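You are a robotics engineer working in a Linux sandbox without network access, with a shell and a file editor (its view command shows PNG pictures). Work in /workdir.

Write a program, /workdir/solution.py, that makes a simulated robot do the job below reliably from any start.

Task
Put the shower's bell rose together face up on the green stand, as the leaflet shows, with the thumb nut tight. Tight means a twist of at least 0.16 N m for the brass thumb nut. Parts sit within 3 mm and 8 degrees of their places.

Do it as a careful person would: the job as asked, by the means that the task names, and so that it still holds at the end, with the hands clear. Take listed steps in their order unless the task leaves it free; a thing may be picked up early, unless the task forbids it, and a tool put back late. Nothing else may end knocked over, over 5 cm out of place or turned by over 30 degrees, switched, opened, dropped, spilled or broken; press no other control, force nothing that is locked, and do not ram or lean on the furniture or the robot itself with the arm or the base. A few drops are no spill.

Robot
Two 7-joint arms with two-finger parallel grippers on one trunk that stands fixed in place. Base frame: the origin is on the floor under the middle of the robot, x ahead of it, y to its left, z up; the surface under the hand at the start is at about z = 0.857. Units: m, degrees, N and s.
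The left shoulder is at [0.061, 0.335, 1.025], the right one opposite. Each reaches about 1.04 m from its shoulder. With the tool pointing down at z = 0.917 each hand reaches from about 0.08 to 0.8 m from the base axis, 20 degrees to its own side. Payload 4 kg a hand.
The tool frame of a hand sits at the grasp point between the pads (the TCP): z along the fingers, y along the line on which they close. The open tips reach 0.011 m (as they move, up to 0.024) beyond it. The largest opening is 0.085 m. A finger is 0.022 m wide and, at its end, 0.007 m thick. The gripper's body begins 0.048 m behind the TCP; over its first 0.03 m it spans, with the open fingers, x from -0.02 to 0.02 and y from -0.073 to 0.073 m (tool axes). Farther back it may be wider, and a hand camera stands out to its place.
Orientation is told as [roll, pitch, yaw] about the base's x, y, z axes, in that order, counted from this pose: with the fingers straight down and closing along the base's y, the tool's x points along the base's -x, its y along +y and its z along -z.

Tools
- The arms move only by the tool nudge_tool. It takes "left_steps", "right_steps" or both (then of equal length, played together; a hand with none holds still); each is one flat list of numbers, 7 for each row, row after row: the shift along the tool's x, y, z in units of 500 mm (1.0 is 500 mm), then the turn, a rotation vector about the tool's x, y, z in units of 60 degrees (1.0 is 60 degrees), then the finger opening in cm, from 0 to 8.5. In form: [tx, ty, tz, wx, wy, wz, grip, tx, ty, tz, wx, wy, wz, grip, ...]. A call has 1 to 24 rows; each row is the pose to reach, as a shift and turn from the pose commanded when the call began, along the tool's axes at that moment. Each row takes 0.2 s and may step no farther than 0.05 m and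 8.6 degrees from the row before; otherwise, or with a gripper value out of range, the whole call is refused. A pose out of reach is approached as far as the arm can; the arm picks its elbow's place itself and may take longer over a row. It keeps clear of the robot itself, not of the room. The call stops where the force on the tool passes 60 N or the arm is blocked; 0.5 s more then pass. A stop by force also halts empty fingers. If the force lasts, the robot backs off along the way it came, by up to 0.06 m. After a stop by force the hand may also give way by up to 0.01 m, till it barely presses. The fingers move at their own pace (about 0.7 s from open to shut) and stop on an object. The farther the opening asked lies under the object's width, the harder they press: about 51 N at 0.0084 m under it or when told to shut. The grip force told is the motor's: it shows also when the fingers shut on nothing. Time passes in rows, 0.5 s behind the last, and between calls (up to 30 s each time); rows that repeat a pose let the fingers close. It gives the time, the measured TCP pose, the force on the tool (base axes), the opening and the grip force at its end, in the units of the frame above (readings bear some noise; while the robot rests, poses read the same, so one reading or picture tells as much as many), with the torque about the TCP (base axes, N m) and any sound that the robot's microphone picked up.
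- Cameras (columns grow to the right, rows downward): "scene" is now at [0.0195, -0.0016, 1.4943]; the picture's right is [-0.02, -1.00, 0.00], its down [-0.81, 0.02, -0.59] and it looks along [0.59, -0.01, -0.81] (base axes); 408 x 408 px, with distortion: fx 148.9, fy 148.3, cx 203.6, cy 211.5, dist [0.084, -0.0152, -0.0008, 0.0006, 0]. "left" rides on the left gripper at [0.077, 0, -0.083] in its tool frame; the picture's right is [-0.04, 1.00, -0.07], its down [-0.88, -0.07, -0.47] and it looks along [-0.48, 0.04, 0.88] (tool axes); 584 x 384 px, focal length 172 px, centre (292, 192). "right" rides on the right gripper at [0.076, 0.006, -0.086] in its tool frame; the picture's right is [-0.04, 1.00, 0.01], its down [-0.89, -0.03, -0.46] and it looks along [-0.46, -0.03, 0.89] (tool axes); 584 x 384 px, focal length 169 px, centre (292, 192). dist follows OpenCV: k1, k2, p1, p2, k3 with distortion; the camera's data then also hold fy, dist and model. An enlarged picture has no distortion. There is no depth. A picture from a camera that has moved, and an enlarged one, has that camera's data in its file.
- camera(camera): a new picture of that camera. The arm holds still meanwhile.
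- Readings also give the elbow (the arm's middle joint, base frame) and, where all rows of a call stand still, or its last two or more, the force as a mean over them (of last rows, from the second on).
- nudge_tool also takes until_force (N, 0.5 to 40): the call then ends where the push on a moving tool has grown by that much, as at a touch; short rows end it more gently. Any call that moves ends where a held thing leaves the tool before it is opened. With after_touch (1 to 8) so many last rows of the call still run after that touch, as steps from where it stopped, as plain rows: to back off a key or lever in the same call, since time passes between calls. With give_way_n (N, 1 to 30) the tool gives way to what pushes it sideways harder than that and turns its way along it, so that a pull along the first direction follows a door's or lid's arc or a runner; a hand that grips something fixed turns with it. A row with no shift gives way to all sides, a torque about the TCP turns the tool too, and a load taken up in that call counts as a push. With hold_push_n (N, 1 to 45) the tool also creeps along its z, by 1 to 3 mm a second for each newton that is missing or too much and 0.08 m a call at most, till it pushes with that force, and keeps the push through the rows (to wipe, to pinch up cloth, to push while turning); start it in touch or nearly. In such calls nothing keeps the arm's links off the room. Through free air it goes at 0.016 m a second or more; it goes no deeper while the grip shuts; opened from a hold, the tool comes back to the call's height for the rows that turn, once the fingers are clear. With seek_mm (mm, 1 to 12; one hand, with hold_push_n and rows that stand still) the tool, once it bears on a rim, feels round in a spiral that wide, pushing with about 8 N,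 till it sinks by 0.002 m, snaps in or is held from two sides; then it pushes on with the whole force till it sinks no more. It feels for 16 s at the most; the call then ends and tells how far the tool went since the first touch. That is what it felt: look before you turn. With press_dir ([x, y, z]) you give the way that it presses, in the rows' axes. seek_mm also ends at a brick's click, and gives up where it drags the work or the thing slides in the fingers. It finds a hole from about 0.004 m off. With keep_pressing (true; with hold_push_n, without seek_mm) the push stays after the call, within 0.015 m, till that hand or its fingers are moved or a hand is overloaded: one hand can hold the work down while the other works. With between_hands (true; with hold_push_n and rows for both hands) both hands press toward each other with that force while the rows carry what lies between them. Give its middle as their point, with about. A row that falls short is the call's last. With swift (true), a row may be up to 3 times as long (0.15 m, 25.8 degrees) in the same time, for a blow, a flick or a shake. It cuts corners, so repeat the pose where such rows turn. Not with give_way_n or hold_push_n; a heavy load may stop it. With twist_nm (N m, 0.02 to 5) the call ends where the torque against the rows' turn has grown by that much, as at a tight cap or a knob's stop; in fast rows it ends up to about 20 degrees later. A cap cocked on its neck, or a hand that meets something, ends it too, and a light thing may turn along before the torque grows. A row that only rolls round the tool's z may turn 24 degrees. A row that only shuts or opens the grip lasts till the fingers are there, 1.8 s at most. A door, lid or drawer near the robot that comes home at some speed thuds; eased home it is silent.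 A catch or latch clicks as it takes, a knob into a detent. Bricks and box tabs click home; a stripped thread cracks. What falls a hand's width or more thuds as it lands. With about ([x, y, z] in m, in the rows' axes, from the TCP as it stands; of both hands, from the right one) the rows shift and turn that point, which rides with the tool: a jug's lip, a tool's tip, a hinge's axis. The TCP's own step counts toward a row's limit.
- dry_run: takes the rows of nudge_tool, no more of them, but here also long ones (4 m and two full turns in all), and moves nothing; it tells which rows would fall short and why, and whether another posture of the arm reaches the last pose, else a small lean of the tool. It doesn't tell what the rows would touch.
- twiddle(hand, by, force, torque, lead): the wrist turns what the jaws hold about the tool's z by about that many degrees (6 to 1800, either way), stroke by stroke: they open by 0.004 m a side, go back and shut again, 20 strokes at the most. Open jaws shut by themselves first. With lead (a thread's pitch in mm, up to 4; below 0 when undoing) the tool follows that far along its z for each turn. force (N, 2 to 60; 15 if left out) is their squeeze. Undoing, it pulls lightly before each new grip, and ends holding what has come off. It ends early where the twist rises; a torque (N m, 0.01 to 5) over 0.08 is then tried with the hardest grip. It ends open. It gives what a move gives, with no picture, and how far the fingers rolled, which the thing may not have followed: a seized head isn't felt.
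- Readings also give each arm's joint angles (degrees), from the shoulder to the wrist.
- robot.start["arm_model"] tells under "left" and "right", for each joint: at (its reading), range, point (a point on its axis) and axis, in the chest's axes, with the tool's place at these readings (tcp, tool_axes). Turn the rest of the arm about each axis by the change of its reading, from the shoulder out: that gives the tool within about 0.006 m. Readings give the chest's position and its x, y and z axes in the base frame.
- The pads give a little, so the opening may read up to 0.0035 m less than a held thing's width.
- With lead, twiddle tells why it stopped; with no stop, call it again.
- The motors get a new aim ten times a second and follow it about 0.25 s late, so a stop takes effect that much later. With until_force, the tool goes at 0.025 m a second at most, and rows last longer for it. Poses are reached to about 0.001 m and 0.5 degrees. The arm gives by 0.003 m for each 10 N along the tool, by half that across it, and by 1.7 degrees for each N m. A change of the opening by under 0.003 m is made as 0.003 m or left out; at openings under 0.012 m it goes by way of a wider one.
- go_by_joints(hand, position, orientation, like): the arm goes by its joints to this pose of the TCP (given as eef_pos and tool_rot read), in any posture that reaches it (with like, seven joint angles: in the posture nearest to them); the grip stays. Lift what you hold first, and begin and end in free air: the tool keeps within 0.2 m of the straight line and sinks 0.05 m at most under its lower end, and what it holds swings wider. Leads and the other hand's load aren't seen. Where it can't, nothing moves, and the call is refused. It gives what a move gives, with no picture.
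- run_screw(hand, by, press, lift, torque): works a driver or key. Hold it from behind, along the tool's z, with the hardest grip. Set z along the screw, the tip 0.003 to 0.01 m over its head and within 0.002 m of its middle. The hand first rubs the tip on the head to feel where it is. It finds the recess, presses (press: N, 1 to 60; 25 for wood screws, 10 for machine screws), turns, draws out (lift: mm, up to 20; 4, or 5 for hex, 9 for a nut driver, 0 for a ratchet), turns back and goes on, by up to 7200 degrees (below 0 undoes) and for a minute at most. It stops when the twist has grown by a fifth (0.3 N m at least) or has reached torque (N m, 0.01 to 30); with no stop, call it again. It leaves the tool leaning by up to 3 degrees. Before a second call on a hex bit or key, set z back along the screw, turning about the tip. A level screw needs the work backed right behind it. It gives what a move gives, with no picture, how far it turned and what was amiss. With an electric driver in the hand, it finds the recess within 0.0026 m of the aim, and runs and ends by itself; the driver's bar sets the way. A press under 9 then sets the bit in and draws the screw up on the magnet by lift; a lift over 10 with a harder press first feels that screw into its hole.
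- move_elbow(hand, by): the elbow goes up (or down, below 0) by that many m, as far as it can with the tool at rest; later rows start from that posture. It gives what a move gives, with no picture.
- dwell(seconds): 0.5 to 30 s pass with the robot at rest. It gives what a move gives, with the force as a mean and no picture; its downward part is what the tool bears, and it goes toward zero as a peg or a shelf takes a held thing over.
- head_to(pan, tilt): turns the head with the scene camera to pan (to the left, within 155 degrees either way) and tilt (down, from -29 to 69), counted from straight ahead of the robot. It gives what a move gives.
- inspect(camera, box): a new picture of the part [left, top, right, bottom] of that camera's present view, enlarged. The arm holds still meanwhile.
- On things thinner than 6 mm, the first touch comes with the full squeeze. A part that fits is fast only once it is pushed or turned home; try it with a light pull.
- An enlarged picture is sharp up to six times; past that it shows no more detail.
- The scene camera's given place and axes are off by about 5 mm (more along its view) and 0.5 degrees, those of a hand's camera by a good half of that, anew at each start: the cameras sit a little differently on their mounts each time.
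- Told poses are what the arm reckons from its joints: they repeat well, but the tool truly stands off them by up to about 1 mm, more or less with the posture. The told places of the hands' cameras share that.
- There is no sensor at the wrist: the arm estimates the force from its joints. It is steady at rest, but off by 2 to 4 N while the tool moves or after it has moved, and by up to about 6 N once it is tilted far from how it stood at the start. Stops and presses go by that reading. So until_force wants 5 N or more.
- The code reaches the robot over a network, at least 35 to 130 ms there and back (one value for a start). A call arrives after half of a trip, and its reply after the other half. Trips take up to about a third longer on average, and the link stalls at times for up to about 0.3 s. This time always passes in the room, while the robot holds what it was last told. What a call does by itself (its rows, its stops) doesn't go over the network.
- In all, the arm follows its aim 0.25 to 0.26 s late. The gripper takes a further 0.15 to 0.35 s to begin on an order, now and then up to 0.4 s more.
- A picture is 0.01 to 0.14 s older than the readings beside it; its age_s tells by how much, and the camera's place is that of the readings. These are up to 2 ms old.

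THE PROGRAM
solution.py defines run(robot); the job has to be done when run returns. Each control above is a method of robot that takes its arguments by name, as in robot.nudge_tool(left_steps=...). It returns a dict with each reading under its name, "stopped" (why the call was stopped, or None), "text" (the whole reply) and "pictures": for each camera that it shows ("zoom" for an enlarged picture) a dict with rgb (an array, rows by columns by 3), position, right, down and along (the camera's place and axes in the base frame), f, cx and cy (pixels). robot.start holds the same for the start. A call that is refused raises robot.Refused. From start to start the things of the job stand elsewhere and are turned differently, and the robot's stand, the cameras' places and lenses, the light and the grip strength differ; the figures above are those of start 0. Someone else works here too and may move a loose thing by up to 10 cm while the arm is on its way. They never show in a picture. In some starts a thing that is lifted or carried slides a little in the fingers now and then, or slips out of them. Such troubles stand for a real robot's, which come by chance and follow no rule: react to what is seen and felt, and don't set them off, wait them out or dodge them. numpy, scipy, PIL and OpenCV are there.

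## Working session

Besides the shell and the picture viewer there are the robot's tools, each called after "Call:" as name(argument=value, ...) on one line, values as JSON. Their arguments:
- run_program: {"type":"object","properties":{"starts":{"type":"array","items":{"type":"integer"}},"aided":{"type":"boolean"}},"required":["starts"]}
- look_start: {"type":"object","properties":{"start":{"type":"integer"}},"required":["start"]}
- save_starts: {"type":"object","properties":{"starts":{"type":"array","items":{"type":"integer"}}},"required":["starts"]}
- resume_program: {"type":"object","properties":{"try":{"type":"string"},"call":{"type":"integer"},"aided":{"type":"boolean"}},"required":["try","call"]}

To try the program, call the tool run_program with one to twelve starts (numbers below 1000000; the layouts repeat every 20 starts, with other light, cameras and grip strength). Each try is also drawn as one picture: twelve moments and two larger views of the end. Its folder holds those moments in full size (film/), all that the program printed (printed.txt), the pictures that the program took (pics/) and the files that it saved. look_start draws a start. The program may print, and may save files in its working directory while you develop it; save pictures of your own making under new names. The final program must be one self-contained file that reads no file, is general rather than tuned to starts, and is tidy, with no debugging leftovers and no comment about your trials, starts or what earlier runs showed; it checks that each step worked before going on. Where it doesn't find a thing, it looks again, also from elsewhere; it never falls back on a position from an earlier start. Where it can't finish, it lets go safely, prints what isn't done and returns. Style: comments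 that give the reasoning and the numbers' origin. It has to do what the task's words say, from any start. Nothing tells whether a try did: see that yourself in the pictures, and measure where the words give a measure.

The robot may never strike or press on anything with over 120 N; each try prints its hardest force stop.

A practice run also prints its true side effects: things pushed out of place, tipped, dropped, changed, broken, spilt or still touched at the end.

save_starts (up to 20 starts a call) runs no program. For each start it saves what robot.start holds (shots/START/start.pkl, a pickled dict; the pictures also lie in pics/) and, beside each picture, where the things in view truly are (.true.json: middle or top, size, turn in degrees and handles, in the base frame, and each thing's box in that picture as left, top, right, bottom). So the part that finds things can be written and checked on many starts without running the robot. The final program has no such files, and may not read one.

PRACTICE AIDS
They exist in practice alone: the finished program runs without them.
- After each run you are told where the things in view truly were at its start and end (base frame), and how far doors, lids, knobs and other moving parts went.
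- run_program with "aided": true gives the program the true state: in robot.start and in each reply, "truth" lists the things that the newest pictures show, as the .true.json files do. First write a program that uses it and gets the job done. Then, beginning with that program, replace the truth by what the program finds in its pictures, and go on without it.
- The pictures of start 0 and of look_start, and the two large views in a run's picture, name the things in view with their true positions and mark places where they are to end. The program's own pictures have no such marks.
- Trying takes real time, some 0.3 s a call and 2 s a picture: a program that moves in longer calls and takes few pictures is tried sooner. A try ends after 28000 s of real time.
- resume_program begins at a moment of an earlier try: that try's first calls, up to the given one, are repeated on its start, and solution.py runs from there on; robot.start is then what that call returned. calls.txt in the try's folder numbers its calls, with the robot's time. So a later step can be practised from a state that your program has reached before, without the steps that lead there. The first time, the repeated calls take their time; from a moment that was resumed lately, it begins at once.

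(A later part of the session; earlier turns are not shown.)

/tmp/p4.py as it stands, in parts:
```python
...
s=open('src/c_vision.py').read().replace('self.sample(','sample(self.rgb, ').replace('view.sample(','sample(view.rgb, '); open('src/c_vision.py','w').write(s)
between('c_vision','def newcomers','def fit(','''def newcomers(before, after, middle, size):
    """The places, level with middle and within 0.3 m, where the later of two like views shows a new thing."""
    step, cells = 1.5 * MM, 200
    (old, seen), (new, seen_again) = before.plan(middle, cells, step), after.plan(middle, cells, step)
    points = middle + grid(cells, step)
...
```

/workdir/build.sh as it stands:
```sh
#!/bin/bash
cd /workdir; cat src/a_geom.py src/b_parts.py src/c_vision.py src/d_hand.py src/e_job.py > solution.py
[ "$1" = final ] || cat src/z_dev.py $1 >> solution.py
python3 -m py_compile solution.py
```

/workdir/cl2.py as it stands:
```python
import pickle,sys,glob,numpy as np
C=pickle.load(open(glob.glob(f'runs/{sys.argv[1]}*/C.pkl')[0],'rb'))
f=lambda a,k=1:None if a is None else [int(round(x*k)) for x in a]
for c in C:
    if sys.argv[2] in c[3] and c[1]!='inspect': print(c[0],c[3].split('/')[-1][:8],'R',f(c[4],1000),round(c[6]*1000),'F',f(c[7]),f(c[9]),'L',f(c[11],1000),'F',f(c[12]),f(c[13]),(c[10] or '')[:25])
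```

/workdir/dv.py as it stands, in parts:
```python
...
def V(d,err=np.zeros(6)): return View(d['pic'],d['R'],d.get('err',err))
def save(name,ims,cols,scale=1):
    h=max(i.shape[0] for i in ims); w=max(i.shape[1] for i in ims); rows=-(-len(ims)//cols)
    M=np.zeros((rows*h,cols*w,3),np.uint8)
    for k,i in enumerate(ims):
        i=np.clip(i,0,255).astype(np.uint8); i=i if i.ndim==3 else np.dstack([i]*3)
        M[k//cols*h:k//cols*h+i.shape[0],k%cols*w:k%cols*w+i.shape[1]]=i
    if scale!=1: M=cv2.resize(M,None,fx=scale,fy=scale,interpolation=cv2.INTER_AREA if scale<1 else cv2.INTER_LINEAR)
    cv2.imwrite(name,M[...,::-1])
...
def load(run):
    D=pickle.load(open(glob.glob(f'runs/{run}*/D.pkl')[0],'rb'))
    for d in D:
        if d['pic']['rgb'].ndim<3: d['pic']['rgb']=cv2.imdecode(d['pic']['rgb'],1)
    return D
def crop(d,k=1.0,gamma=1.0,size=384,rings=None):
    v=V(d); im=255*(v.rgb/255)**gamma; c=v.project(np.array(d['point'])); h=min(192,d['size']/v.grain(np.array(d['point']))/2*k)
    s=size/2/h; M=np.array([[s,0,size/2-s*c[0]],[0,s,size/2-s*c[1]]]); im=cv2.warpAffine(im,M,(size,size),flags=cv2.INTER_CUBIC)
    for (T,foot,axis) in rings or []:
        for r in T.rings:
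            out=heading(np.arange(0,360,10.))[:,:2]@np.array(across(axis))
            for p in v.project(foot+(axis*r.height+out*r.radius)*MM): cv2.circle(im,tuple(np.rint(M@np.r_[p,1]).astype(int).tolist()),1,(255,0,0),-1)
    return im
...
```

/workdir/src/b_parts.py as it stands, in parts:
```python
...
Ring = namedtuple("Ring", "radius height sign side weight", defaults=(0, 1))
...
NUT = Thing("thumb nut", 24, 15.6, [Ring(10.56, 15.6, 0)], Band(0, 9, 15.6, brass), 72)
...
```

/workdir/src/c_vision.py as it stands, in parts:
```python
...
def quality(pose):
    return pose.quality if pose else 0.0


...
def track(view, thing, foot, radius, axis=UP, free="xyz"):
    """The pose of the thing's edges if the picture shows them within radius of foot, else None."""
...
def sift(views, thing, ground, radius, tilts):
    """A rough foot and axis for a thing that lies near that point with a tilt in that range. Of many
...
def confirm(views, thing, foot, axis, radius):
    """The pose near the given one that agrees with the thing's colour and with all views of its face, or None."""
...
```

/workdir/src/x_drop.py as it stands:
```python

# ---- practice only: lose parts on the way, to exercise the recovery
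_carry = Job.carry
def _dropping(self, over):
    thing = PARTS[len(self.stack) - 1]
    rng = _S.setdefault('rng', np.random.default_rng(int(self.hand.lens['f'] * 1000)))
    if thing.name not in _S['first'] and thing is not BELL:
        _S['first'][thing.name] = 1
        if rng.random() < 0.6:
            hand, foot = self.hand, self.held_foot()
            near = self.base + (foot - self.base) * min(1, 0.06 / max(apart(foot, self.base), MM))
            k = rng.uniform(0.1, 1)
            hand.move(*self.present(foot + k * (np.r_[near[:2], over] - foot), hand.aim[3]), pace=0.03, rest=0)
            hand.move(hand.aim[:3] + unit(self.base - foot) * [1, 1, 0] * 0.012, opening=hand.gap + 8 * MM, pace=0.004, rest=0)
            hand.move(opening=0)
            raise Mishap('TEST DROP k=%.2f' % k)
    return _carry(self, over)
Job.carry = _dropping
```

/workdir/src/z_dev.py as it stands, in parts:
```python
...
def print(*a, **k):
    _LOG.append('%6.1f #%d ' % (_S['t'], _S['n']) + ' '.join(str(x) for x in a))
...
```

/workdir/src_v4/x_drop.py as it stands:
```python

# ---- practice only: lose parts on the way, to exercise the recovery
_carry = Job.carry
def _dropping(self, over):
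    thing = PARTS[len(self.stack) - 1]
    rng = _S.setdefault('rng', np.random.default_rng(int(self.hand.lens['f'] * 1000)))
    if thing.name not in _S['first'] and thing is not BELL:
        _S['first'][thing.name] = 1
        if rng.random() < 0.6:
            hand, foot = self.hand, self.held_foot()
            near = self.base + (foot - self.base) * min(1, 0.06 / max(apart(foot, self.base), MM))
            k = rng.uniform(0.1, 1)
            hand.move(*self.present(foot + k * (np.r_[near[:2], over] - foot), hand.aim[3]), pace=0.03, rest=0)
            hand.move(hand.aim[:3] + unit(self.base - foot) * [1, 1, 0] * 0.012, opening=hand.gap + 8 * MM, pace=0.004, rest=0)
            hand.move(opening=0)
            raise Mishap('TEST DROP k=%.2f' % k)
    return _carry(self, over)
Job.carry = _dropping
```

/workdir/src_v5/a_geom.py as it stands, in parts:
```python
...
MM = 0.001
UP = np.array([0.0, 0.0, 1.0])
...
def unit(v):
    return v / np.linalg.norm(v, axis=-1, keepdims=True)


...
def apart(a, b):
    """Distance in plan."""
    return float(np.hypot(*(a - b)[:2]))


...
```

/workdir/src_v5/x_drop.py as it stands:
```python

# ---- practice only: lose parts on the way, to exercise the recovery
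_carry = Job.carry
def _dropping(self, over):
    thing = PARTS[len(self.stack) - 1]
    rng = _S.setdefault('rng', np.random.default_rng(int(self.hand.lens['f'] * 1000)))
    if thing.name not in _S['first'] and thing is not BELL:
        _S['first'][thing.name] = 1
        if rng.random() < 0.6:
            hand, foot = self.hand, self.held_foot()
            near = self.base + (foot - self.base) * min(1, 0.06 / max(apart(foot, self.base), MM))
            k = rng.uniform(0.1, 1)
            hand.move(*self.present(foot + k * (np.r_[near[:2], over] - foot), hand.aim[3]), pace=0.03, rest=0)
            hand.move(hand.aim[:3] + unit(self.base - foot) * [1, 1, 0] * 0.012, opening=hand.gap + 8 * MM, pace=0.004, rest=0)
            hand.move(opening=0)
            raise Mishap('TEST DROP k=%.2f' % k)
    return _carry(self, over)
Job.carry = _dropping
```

Call:
run_program(starts=[64,65,66,69], aided=true)

```text
start 64: the program ran to its end; ended at 1087 s after 554 calls; force stops 0; side effects: none; picture: runs/040_start64/film.png
truly, at the start (base frame, m): green holding stand middle [0.477, -0.193, 0.878], turned 96.0 degrees; chrome bell middle [0.464, 0.02, 0.908], turned -71.0 degrees; green flow limiter middle [0.367, -0.021, 0.873], turned -65.0 degrees; yellow grit screen middle [0.332, 0.111, 0.873], turned 30.0 degrees; white spreader disc middle [0.318, 0.176, 0.876], turned 64.0 degrees; black rubber gasket middle [0.401, 0.202, 0.872], turned -45.0 degrees; grey nozzle plate middle [0.432, 0.131, 0.873], turned -117.0 degrees; brass thumb nut middle [0.371, 0.06, 0.876], turned 87.0 degrees; blue parts board middle [0.405, 0.098, 0.868], turned -77.0 degrees; comb middle [0.572, 0.134, 0.865], turned 98.0 degrees; empty bulb box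 middle [0.643, 0.263, 0.94], turned -95.0 degrees; nail brush middle [0.569, -0.027, 0.877], turned 89.0 degrees; mini shower gel bottle flip top middle [0.582, -0.198, 0.936], turned to -0.0 degrees (shut 0.0, open 150.0); mini shower gel bottle flip top middle [0.584, -0.247, 0.936], turned to -0.0 degrees (shut 0.0, open 150.0); mini shower gel bottle flip top middle [0.589, -0.297, 0.936], turned to -0.0 degrees (shut 0.0, open 150.0); mini shower gel bottle middle [0.583, -0.198, 0.897], turned -86.0 degrees
truly, at the end (base frame, m): green holding stand middle [0.477, -0.193, 0.878], turned 96.0 degrees; chrome bell middle [0.477, -0.193, 0.922], turned -87.0 degrees; green flow limiter middle [0.366, -0.021, 0.873], turned 90.0 degrees; yellow grit screen middle [0.332, 0.11, 0.873], turned 155.0 degrees; white spreader disc middle [0.318, 0.176, 0.876], turned 64.0 degrees; black rubber gasket middle [0.401, 0.202, 0.872], turned -45.0 degrees; grey nozzle plate middle [0.432, 0.13, 0.873], turned -117.0 degrees; brass thumb nut middle [0.372, 0.061, 0.876], turned -136.0 degrees; blue parts board middle [0.405, 0.098, 0.868], turned -77.0 degrees; nail brush middle [0.569, -0.027, 0.877], turned 89.0 degrees; comb middle [0.572, 0.134, 0.865], turned 98.0 degrees; mini shower gel bottle flip top middle [0.582, -0.198, 0.936], turned to -0.0 degrees (shut 0.0, open 150.0); empty soap pack middle [0.607, -0.123, 0.883], turned -66.0 degrees; teal guest towel middle [0.541, 0.702, 1.294], its own corners [[0.579, 0.564, 1.174], [0.548, 0.818, 1.183], [0.52, 0.833, 1.175], [0.531, 0.577, 1.184]], 14% lying open; empty bulb box middle [0.643, 0.263, 0.94], turned -95.0 degrees; mini shower gel bottle middle [0.583, -0.198, 0.897], turned -86.0 degrees
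truly, parts that move: mini shower gel bottle flip top turns from 0 (shut) to 150 (open) degrees: -0 at the start, -0 to -0 on the way, -0 at the end; mini shower gel bottle flip top turns from 0 (shut) to 150 (open) degrees: -0 at the start, -0 to -0 on the way, -0 at the end; mini shower gel bottle flip top turns from 0 (shut) to 150 (open) degrees: -0 at the start, -0 to -0 on the way, -0 at the end; left top bench drawer slides from 0 (shut) to 400 (open) mm: 0 at the start, 0 to 0 on the way, 0 at the end; mini shower gel bottle flip top turns from 0 (shut) to 150 (open) degrees: -0 at the start, -0 to -0 on the way, -0 at the end
 390.5 #218 The flow limiter _on_edge OK
 483.1 #261 The grit screen: it is no longer where it was.
 648.7 #346 The grit screen _flip OK
 879.6 #452 The thumb nut _on_edge OK
1084.7 #553 The thumb nut _flip OK
1084.7 #553 Stopped: end. Not done: mounting the flow limiter, mounting the grit screen, mounting the spreader disc, mounting the gasket, mounting the nozzle pl

start 65: the program ran to its end; ended at 2897 s after 1386 calls; force stops 0; side effects: none; picture: runs/040_start65/film.png
truly, at the start (base frame, m): green holding stand middle [0.357, -0.354, 0.885], turned 83.0 degrees; chrome bell middle [0.351, -0.212, 0.915], turned -70.0 degrees; green flow limiter middle [0.265, -0.225, 0.88], turned -46.0 degrees; yellow grit screen middle [0.271, -0.067, 0.879], turned -128.0 degrees; white spreader disc middle [0.284, -0.006, 0.882], turned 170.0 degrees; black rubber gasket middle [0.345, -0.042, 0.878], turned 180.0 degrees; grey nozzle plate middle [0.327, -0.116, 0.879], turned 10.0 degrees; brass thumb nut middle [0.269, -0.165, 0.883], turned 59.0 degrees; blue parts board middle [0.318, -0.119,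 0.875], turned -94.0 degrees; mini shower gel bottle flip top middle [0.473, -0.377, 0.943], turned to -0.0 degrees (shut 0.0, open 150.0); mini shower gel bottle flip top middle [0.468, -0.426, 0.943], turned to -0.0 degrees (shut 0.0, open 150.0); comb middle [0.508, -0.047, 0.872], turned 90.0 degrees; mini shower gel bottle flip top middle [0.466, -0.476, 0.943], turned to -0.0 degrees (shut 0.0, open 150.0); mini shower gel bottle middle [0.474, -0.377, 0.903], turned -94.0 degrees; nail brush middle [0.521, -0.2, 0.884], turned 63.0 degrees; mini shower gel bottle middle [0.468, -0.426, 0.903], turned -94.0 degrees
truly, at the end (base frame, m): green holding stand middle [0.357, -0.354, 0.885], turned 83.0 degrees; chrome bell middle [0.358, -0.354, 0.929], turned -99.0 degrees; green flow limiter middle [0.264, -0.226, 0.88], turned 12.0 degrees; yellow grit screen middle [0.271, -0.067, 0.879], turned -135.0 degrees; white spreader disc middle [0.284, -0.006, 0.882], turned 170.0 degrees; black rubber gasket middle [0.345, -0.042, 0.878], turned 180.0 degrees; grey nozzle plate middle [0.327, -0.117, 0.879], turned 10.0 degrees; brass thumb nut middle [0.264, -0.159, 0.887], turned 125.0 degrees; blue parts board middle [0.318, -0.119, 0.875], turned -94.0 degrees; comb middle [0.508, -0.047, 0.872], turned 90.0 degrees; nail brush middle [0.521, -0.2, 0.884], turned 63.0 degrees; mini shower gel bottle flip top middle [0.473, -0.377, 0.943], turned to -0.0 degrees (shut 0.0, open 150.0); empty soap pack middle [0.508, -0.306, 0.89], turned -74.0 degrees; mini shower gel bottle middle [0.474, -0.377, 0.903], turned -94.0 degrees; mini shower gel bottle flip top middle [0.468, -0.426, 0.943], turned to -0.0 degrees (shut 0.0, open 150.0); mini shower gel bottle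 middle [0.468, -0.426, 0.903], turned -94.0 degrees
truly, parts that move: mini shower gel bottle flip top turns from 0 (shut) to 150 (open) degrees: -0 at the start, -0 to -0 on the way, -0 at the end; mini shower gel bottle flip top turns from 0 (shut) to 150 (open) degrees: -0 at the start, -0 to -0 on the way, -0 at the end; mini shower gel bottle flip top turns from 0 (shut) to 150 (open) degrees: -0 at the start, -0 to -0 on the way, -0 at the end; mini shower gel bottle flip top turns from 0 (shut) to 150 (open) degrees: -0 at the start, -0 to -0 on the way, -0 at the end; left top bench drawer slides from 0 (shut) to 400 (open) mm: 0 at the start, 0 to 0 on the way, 0 at the end; steam press lid turns from 0 (shut) to 62 (open) degrees: -0 at the start, -0 to -0 on the way, -0 at the end
 318.0 #182 The flow limiter _flip OK
 523.8 #286 The grit screen _flip OK
 726.3 #374 The thumb nut: it slipped out of the fingers.
1575.2 #779 The thumb nut _on_edge FAILED I cannot find the thumb nut
2881.5 #1385 The thumb nut _flip FAILED I cannot find the thumb nut
2881.5 #1385 Stopped: end. Not done: mounting the flow limiter, mounting the grit screen, mounting the spreader disc, mounting the gasket, mounting the nozzle p

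start 66: the program ran to its end; ended at 872 s after 474 calls; force stops 0; side effects: none; picture: runs/040_start66/film.png
truly, at the start (base frame, m): green holding stand middle [0.402, -0.298, 0.882], turned -63.0 degrees; chrome bell middle [0.375, -0.109, 0.912], turned 7.0 degrees; green flow limiter middle [0.292, -0.092, 0.877], turned -128.0 degrees; yellow grit screen middle [0.3, 0.002, 0.876], turned -166.0 degrees; white spreader disc middle [0.298, 0.063, 0.879], turned 95.0 degrees; black rubber gasket middle [0.364, -0.021, 0.875], turned -54.0 degrees; grey nozzle plate middle [0.393, 0.061, 0.876], turned -96.0 degrees; brass thumb nut middle [0.29, -0.041, 0.879], turned 23.0 degrees; mini shower gel bottle flip top middle [0.5, -0.335, 0.94], turned to -0.0 degrees (shut 0.0, open 150.0); mini shower gel bottle flip top middle [0.498, -0.384, 0.94], turned to -0.0 degrees (shut 0.0, open 150.0); mini shower gel bottle flip top middle [0.5, -0.434, 0.94], turned to -0.0 degrees (shut 0.0, open 150.0); mini shower gel bottle middle [0.501, -0.335, 0.9], turned -90.0 degrees; mini shower gel bottle middle [0.499, -0.384, 0.9], turned -90.0 degrees; blue parts board middle [0.336, -0.018, 0.872], turned -91.0 degrees; mini shower gel bottle middle [0.501, -0.434, 0.9], turned -90.0 degrees; empty soap pack middle [0.53, -0.262, 0.887], turned -70.0 degrees
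truly, at the end (base frame, m): green holding stand middle [0.402, -0.298, 0.882], turned -63.0 degrees; chrome bell middle [0.402, -0.298, 0.926], turned -5.0 degrees; green flow limiter middle [0.359, -0.077, 0.877], turned -119.0 degrees; yellow grit screen middle [0.3, 0.002, 0.876], turned -88.0 degrees; white spreader disc middle [0.298, 0.063, 0.879], turned 95.0 degrees; black rubber gasket middle [0.364, -0.021, 0.875], turned -54.0 degrees; grey nozzle plate middle [0.393, 0.061, 0.876], turned -96.0 degrees; brass thumb nut middle [0.291, -0.041, 0.879], turned 173.0 degrees; blue parts board middle [0.336, -0.018, 0.872], turned -91.0 degrees; teal guest towel middle [0.521, 0.565, 1.298], its own corners [[0.549, 0.425, 1.178], [0.536, 0.681, 1.186], [0.509, 0.698, 1.179], [0.503, 0.442, 1.188]], 14% lying open; comb middle [0.511, -0.029, 0.869], turned 122.0 degrees; nail brush middle [0.499, -0.164, 0.881], turned 85.0 degrees; empty bulb box middle [0.593, 0.12, 0.944], turned -99.0 degrees; empty soap pack middle [0.53, -0.262, 0.887], turned -70.0 degrees; mini shower gel bottle flip top middle [0.5, -0.335, 0.94], turned to -0.0 degrees (shut 0.0, open 150.0); mini shower gel bottle middle [0.501, -0.335, 0.9], turned -90.0 degrees
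truly, parts that move: mini shower gel bottle flip top turns from 0 (shut) to 150 (open) degrees: -0 at the start, -0 to -0 on the way, -0 at the end; mini shower gel bottle flip top turns from 0 (shut) to 150 (open) degrees: -0 at the start, -0 to -0 on the way, -0 at the end; mini shower gel bottle flip top turns from 0 (shut) to 150 (open) degrees: -0 at the start, -0 to -0 on the way, -0 at the end; mini shower gel bottle flip top turns from 0 (shut) to 150 (open) degrees: -0 at the start, -0 to -0 on the way, -0 at the end; left top bench drawer slides from 0 (shut) to 400 (open) mm: 0 at the start, 0 to 0 on the way, 0 at the end
 213.4 #147 The flow limiter _on_edge OK
 422.7 #250 The grit screen _on_edge OK
 685.2 #376 The thumb nut _on_edge OK
 869.9 #473 The thumb nut _flip OK
 869.9 #473 Stopped: end. Not done: mounting the flow limiter, mounting the grit screen, mounting the spreader disc, mounting the gasket, mounting the nozzle pl

start 69: the program ran to its end; ended at 995 s after 518 calls; force stops 0; side effects: none; picture: runs/040_start69/film.png
truly, at the start (base frame, m): green holding stand middle [0.378, -0.326, 0.871], turned -81.0 degrees; chrome bell middle [0.437, -0.086, 0.901], turned -16.0 degrees; green flow limiter middle [0.335, -0.12, 0.866], turned 133.0 degrees; yellow grit screen middle [0.333, 0.011, 0.866], turned 121.0 degrees; white spreader disc middle [0.325, 0.067, 0.869], turned 154.0 degrees; black rubber gasket middle [0.4, -0.01, 0.865], turned -94.0 degrees; grey nozzle plate middle [0.407, 0.071, 0.866], turned 171.0 degrees; brass thumb nut middle [0.326, -0.046, 0.869], turned -128.0 degrees; empty bulb box middle [0.627, 0.14, 0.933], turned -98.0 degrees; comb middle [0.578, 0.007, 0.858],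 turned 80.0 degrees; blue parts board middle [0.38, -0.006, 0.861], turned -79.0 degrees; nail brush middle [0.537, -0.145, 0.87], turned 86.0 degrees; mini shower gel bottle flip top middle [0.538, -0.365, 0.93], turned to -0.0 degrees (shut 0.0, open 150.0); mini shower gel bottle flip top middle [0.54, -0.316, 0.93], turned to -0.0 degrees (shut 0.0, open 150.0); empty soap pack middle [0.569, -0.242, 0.877], turned -69.0 degrees; mini shower gel bottle flip top middle [0.54, -0.415, 0.93], turned to -0.0 degrees (shut 0.0, open 150.0)
truly, at the end (base frame, m): green holding stand middle [0.429, -0.301, 0.871], turned -82.0 degrees; chrome bell middle [0.43, -0.301, 0.915], turned -24.0 degrees; green flow limiter middle [0.335, -0.121, 0.866], turned -22.0 degrees; yellow grit screen middle [0.333, 0.01, 0.866], turned 146.0 degrees; white spreader disc middle [0.325, 0.067, 0.869], turned 154.0 degrees; black rubber gasket middle [0.4, -0.01, 0.865], turned -94.0 degrees; grey nozzle plate middle [0.407, 0.071, 0.866], turned 171.0 degrees; brass thumb nut middle [0.326, -0.045, 0.869], turned 162.0 degrees; blue parts board middle [0.38, -0.006, 0.861], turned -79.0 degrees; teal guest towel middle [0.551, 0.584, 1.287], its own corners [[0.581, 0.445, 1.168], [0.565, 0.7, 1.176], [0.538, 0.717, 1.168], [0.534, 0.461, 1.178]], 14% lying open; nail brush middle [0.537, -0.145, 0.87], turned 86.0 degrees; comb middle [0.578, 0.007, 0.858], turned 80.0 degrees; mini shower gel bottle flip top middle [0.54, -0.316, 0.93], turned to -0.0 degrees (shut 0.0, open 150.0); empty soap pack middle [0.569, -0.242, 0.877], turned -69.0 degrees; empty bulb box middle [0.627, 0.14, 0.933], turned -98.0 degrees; mini shower gel bottle middle [0.54, -0.316, 0.89], turned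 -89.0 degrees
truly, parts that move: mini shower gel bottle flip top turns from 0 (shut) to 150 (open) degrees: -0 at the start, -0 to -0 on the way, -0 at the end; mini shower gel bottle flip top turns from 0 (shut) to 150 (open) degrees: -0 at the start, -0 to -0 on the way, -0 at the end; mini shower gel bottle flip top turns from 0 (shut) to 150 (open) degrees: -0 at the start, -0 to -0 on the way, -0 at the end; mini shower gel bottle flip top turns from 0 (shut) to 150 (open) degrees: -0 at the start, -0 to -0 on the way, -0 at the end; left top bench drawer slides from 0 (shut) to 400 (open) mm: 0 at the start, 0 to 0 on the way, 0 at the end
 389.5 #229 The flow limiter _flip OK
 578.0 #324 The grit screen _flip OK
 804.7 #426 The thumb nut _on_edge OK
 993.0 #517 The thumb nut _flip OK
 993.0 #517 Stopped: end. Not done: mounting the flow limiter, mounting the grit screen, mounting the spreader disc, mounting the gasket, mounting the nozzle pl
```

```bash
cd /workdir; awk '$1>600 && $1<830' runs/040_start65/log.txt | grep -v 'search\|>>' | cut -c1-190 | head -22; python3 cl2.py 040_start65 turn_face_up:nut | awk '$1>=362 && $1<=375' | cut -c1-150
```

```text
 606.0 #325 MESS _on_edge thumb nut
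 620.0 #332       rec v68 nut None TRUE [273, -158] z[870, 903] yaw138 tilt86 
 639.8 #344       rec v74 nut None TRUE [273, -158] z[870, 903] yaw138 tilt86 
 639.8 #344       side [69, 70, 71, 72, 73, 74] nut None TRUE [273, -158] z[870, 903] yaw138 tilt86
 639.8 #344 << examine_all_round thumb nut None gap 85.3  
 661.6 #348 << overview  v75 gap 85.3  
 661.6 #348       newcomers ['[ 273.5 -156.   871.7]', '[492.5 123.  871.7]', '[510.5   3.  871.7]', '[ 407.  -210.   871.7]', '[ 384.5 -289.5  871.7]']
 668.1 #353       rec v77 nut Pose([ 273.4 -152.9  879.4] ax[-0.4 -9.4] q0.46) TRUE [273, -158] z[870, 903] yaw138 tilt86 
 689.8 #365       rec v83 nut None TRUE [273, -158] z[870, 903] yaw138 tilt86 
 689.8 #365       side [78, 79, 80, 81, 82, 83] nut Pose([ 267.5 -163.9  885.3] ax[36.3 44.2] q0.86) z0.06 TRUE [273, -158] z[870, 903] yaw138 tilt86
 689.8 #365 << examine_all_round thumb nut Pose([ 267.5 -163.9  885.3] ax[36.3 44.2] q0.86) z0.06 gap 85.3  
 689.8 #365 << find thumb nut Pose([ 267.5 -163.9  885.3] ax[36.3 44.2] q0.86) z0.06 gap 85.3  
 723.2 #373 << pick_from_side thumb nut None gap 23.2  
 726.3 #374 !! nudge_tool  ['heard: thud', 'stopped in row 11 (right hand): the held thing left the tool; the commanded pose is now the measured one'] [0.2632, -0.1688, 1.06]
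 726.3 #374 The thumb nut: it slipped out of the fingers.
 727.8 #375 << let_go thumb nut None gap 0.0  
 733.0 #380       rec v85 nut Pose([ 265.9 -157.4  876.4] ax[-0.6 -1.4] q0.47) TRUE [264, -159] z[873, 901] yaw125 tilt90 
 740.7 #381 !! nudge_tool  ["right hand out of reach, approached as far as the arm can: row 6 (row 6: the arm would meet the robot's body; short by 0.002 m and 3.0 degrees)"] [0.2437, -0.160
 741.9 #383 !! nudge_tool  ["right hand out of reach, approached as far as the arm can: row 2 (row 2: the arm would meet the robot's body; short by 0.006 m and 1.0 degrees)"] [0.2379, -0.122
 752.4 #392       rec v91 nut None TRUE [264, -159] z[873, 901] yaw125 tilt90 
 752.4 #392       side [86, 87, 88, 89, 90, 91] nut None TRUE [264, -159] z[873, 901] yaw125 tilt90
 752.4 #392 << examine_all_round thumb nut None gap 85.3  
366 pick_fro R [263, -170, 1009] 36 F [0, -1, 0] [-84, -56, -52, 117, -42, 102, 90] L [359, 400, 1190] F [0, 1, 0] [-16, 0, -2, 81, 0, 100, 133] 
367 pick_fro R [264, -170, 1009] 36 F [1, 0, 0] [-85, -54, -38, 130, -48, 102, 104] L [359, 400, 1190] F [0, 0, 0] [-16, 0, -2, 81, 0, 100, 133] 
368 pick_fro R [264, -170, 920] 36 F [1, -1, 0] [-90, -58, -49, 142, -57, 93, 114] L [359, 400, 1190] F [0, 0, 0] [-16, 0, -2, 81, 0, 100, 133] 
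369 pick_fro R [264, -170, 920] 36 F [1, 0, 0] [-90, -58, -49, 142, -57, 93, 114] L [359, 400, 1190] F [0, 0, 0] [-16, 0, -2, 81, 0, 100, 133] 
370 pick_fro R [263, -170, 920] 36 F [1, -1, 0] [-90, -58, -49, 143, -57, 93, 114] L [359, 400, 1190] F [0, 0, 0] [-16, 0, -2, 81, 0, 100, 133] 
371 pick_fro R [263, -169, 902] 36 F [1, -1, 0] [-84, -49, -58, 145, -61, 77, 109] L [359, 400, 1190] F [0, 0, 0] [-16, 0, -2, 81, 0, 100, 133] 
372 pick_fro R [263, -170, 902] 36 F [1, -1, 0] [-84, -49, -58, 145, -61, 77, 109] L [359, 400, 1190] F [0, 0, 0] [-16, -1, -2, 81, 0, 100, 133] 
373 pick_fro R [263, -170, 902] 23 F [1, -1, 0] [-84, -49, -58, 145, -61, 77, 109] L [359, 400, 1190] F [0, 0, 0] [-16, 0, -2, 81, 0, 100, 133] 
374 turn_fac R [263, -169, 1060] 0 F [1, 0, 0] [-86, -53, -33, 121, -46, 110, 102] L [359, 400, 1190] F [0, 1, 0] [-16, 0, -2, 81, 0, 100, 133] stoppe
```

```bash
cd /workdir; cat > t13.py <<'EOF'
from dv import *
D=load('040_start65'); idx=range(86,92); vs=[V(D[i]) for i in idx]
g=np.array(D[86]['point'])-UP*0.012
f,a=sift(vs,NUT,g,0.017,(50,100)); print(f,a,[round(unit(v.pos-f)@a,2) for v in vs])
for v in vs:
    print(track(v,NUT,f,0.002,a,'xyzab')) if unit(v.pos-f)@a>0.2 else 0
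save('pics/m.png',[crop(D[i],size=260,rings=[(NUT,f,a)]) for i in idx],6)
EOF
python3 t13.py
```

```text
[ 0.2668 -0.1506  0.8852] [ 0.0606 -0.9577  0.2812] [np.float64(0.05), np.float64(-0.13), np.float64(-0.19), np.float64(0.18), np.float64(0.62), np.float64(0.75)]
None
Pose(foot=array([ 0.2643, -0.1532,  0.8923]), axis=array([ 0.1866, -0.9617,  0.2005]), quality=0.45555555555555555)
```

View /workdir/pics/m.png

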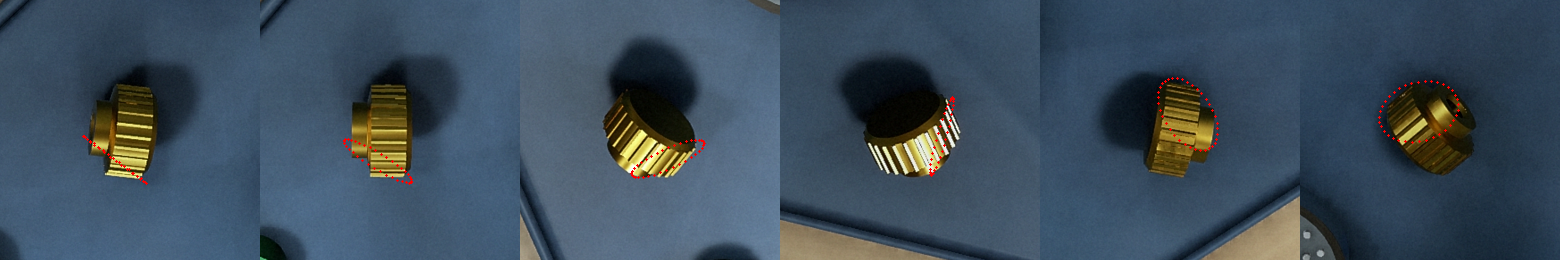

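```bash
cd /workdir; cat > t14.py <<'EOF'
from dv import *
import os
from multiprocessing import Pool
if not os.path.exists('side.pkl'):
    S=[]
    for p in sorted(glob.glob('runs/039*')+glob.glob('runs/040*')):
        D=load(p[5:]); i=0
        while i<len(D):
            if D[i]['tag'].endswith('examine_all_round:nut'):
                ds=D[i:i+6]; i+=6; g=np.array(ds[0]['point'])-UP*0.012
                t=next((t for d in ds for t in d['truth'] if t['name'].endswith('nut')),None)
                near=t is not None and apart(np.array(t['centre']),g)<0.017
                if near and 60<t['tilt']<120: S.append((p,ds,g,t))
                elif t is None or apart(np.array(t['centre']),g)>0.04: S.append((p,ds,g,None))
            else: i+=1
    S=[s for s in S if s[3]]+[s for s in S if not s[3]][::3]
    pickle.dump(S,open('side.pkl','wb'))
S=pickle.load(open('side.pkl','rb'))
M={'one':NUT,'two':NUT._replace(rings=[Ring(10.56,15.6,0),Ring(11.9,14.2,0)]),'rim':NUT._replace(rings=[Ring(11.9,14.2,0)]),
   'three':NUT._replace(rings=[Ring(10.56,15.6,0),Ring(11.9,14.2,0),Ring(11.9,5,0)])}
def job(s):
    cv2.setNumThreads(1)
    p,ds,g,t=s; vs=[V(d) for d in ds]; out=[]
    for k,m in M.items():
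        f,a=sift(vs,m,g,0.017,(50,100)); r=confirm(vs,M['two'] if k=='three' else m,f,a,0.002)
        e=apart(f+a*0.0078,np.array(t['centre']))/MM if t else 0
        out.append('%s e%.0f q%.2f'%(k,e,quality(r)))
    return (p[5:],t and t['tilt'],out)
for r in Pool(8).map(job,S):
    if r[1] or any('q0.00' not in o for o in r[2]): print(*r)
EOF
nproc; time python3 t14.py
```

```text
2
039_start63 90 ['one e1 q0.91', 'two e1 q0.50', 'rim e1 q0.00', 'three e2 q0.00']
039_start66 90 ['one e0 q0.92', 'two e2 q0.00', 'rim e9 q0.00', 'three e1 q0.00']
040_start64 90 ['one e0 q0.96', 'two e2 q0.00', 'rim e8 q0.00', 'three e2 q0.00']
040_start65 86 ['one e1 q0.86', 'two e4 q0.00', 'rim e1 q0.00', 'three e2 q0.00']
040_start65 90 ['one e3 q0.00', 'two e3 q0.00', 'rim e4 q0.00', 'three e3 q0.00']
040_start65 90 ['one e11 q0.00', 'two e4 q0.00', 'rim e3 q0.00', 'three e2 q0.00']
040_start65 90 ['one e4 q0.00', 'two e4 q0.00', 'rim e13 q0.00', 'three e2 q0.00']
040_start65 90 ['one e14 q0.00', 'two e2 q0.00', 'rim e13 q0.00', 'three e2 q0.00']
040_start65 90 ['one e4 q0.00', 'two e4 q0.00', 'rim e13 q0.00', 'three e3 q0.00']
040_start65 90 ['one e4 q0.00', 'two e3 q0.00', 'rim e12 q0.00', 'three e3 q0.00']
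040_start65 90 ['one e15 q0.00', 'two e2 q0.00', 'rim e4 q0.00', 'three e2 q0.00']
040_start65 90 ['one e4 q0.00', 'two e4 q0.00', 'rim e13 q0.00', 'three e2 q0.00']
040_start65 90 ['one e15 q0.00', 'two e4 q0.00', 'rim e13 q0.00', 'three e3 q0.00']
040_start66 90 ['one e0 q0.91', 'two e0 q0.65', 'rim e2 q0.90', 'three e3 q0.00']
040_start69 90 ['one e1 q0.96', 'two e1 q0.67', 'rim e1 q1.00', 'three e2 q0.00']
039_start65 None ['one e0 q0.00', 'two e0 q0.46', 'rim e0 q0.00', 'three e0 q0.00']
039_start65 None ['one e0 q0.00', 'two e0 q0.46', 'rim e0 q0.00', 'three e0 q0.00']
040_start65 None ['one e0 q0.00', 'two e0 q0.48', 'rim e0 q0.00', 'three e0 q0.48']
real	2m58.649s
user	5m43.326s
sys	0m2.205s
```

```bash
cd /workdir; sed -i 's/if rng.random() < 0.6:/if rng.random() < 0.45:/' src/x_drop.py; rm -rf src_v5; cp -r src src_v5; ./build.sh src/x_drop.py
```

```text
(no output)
```

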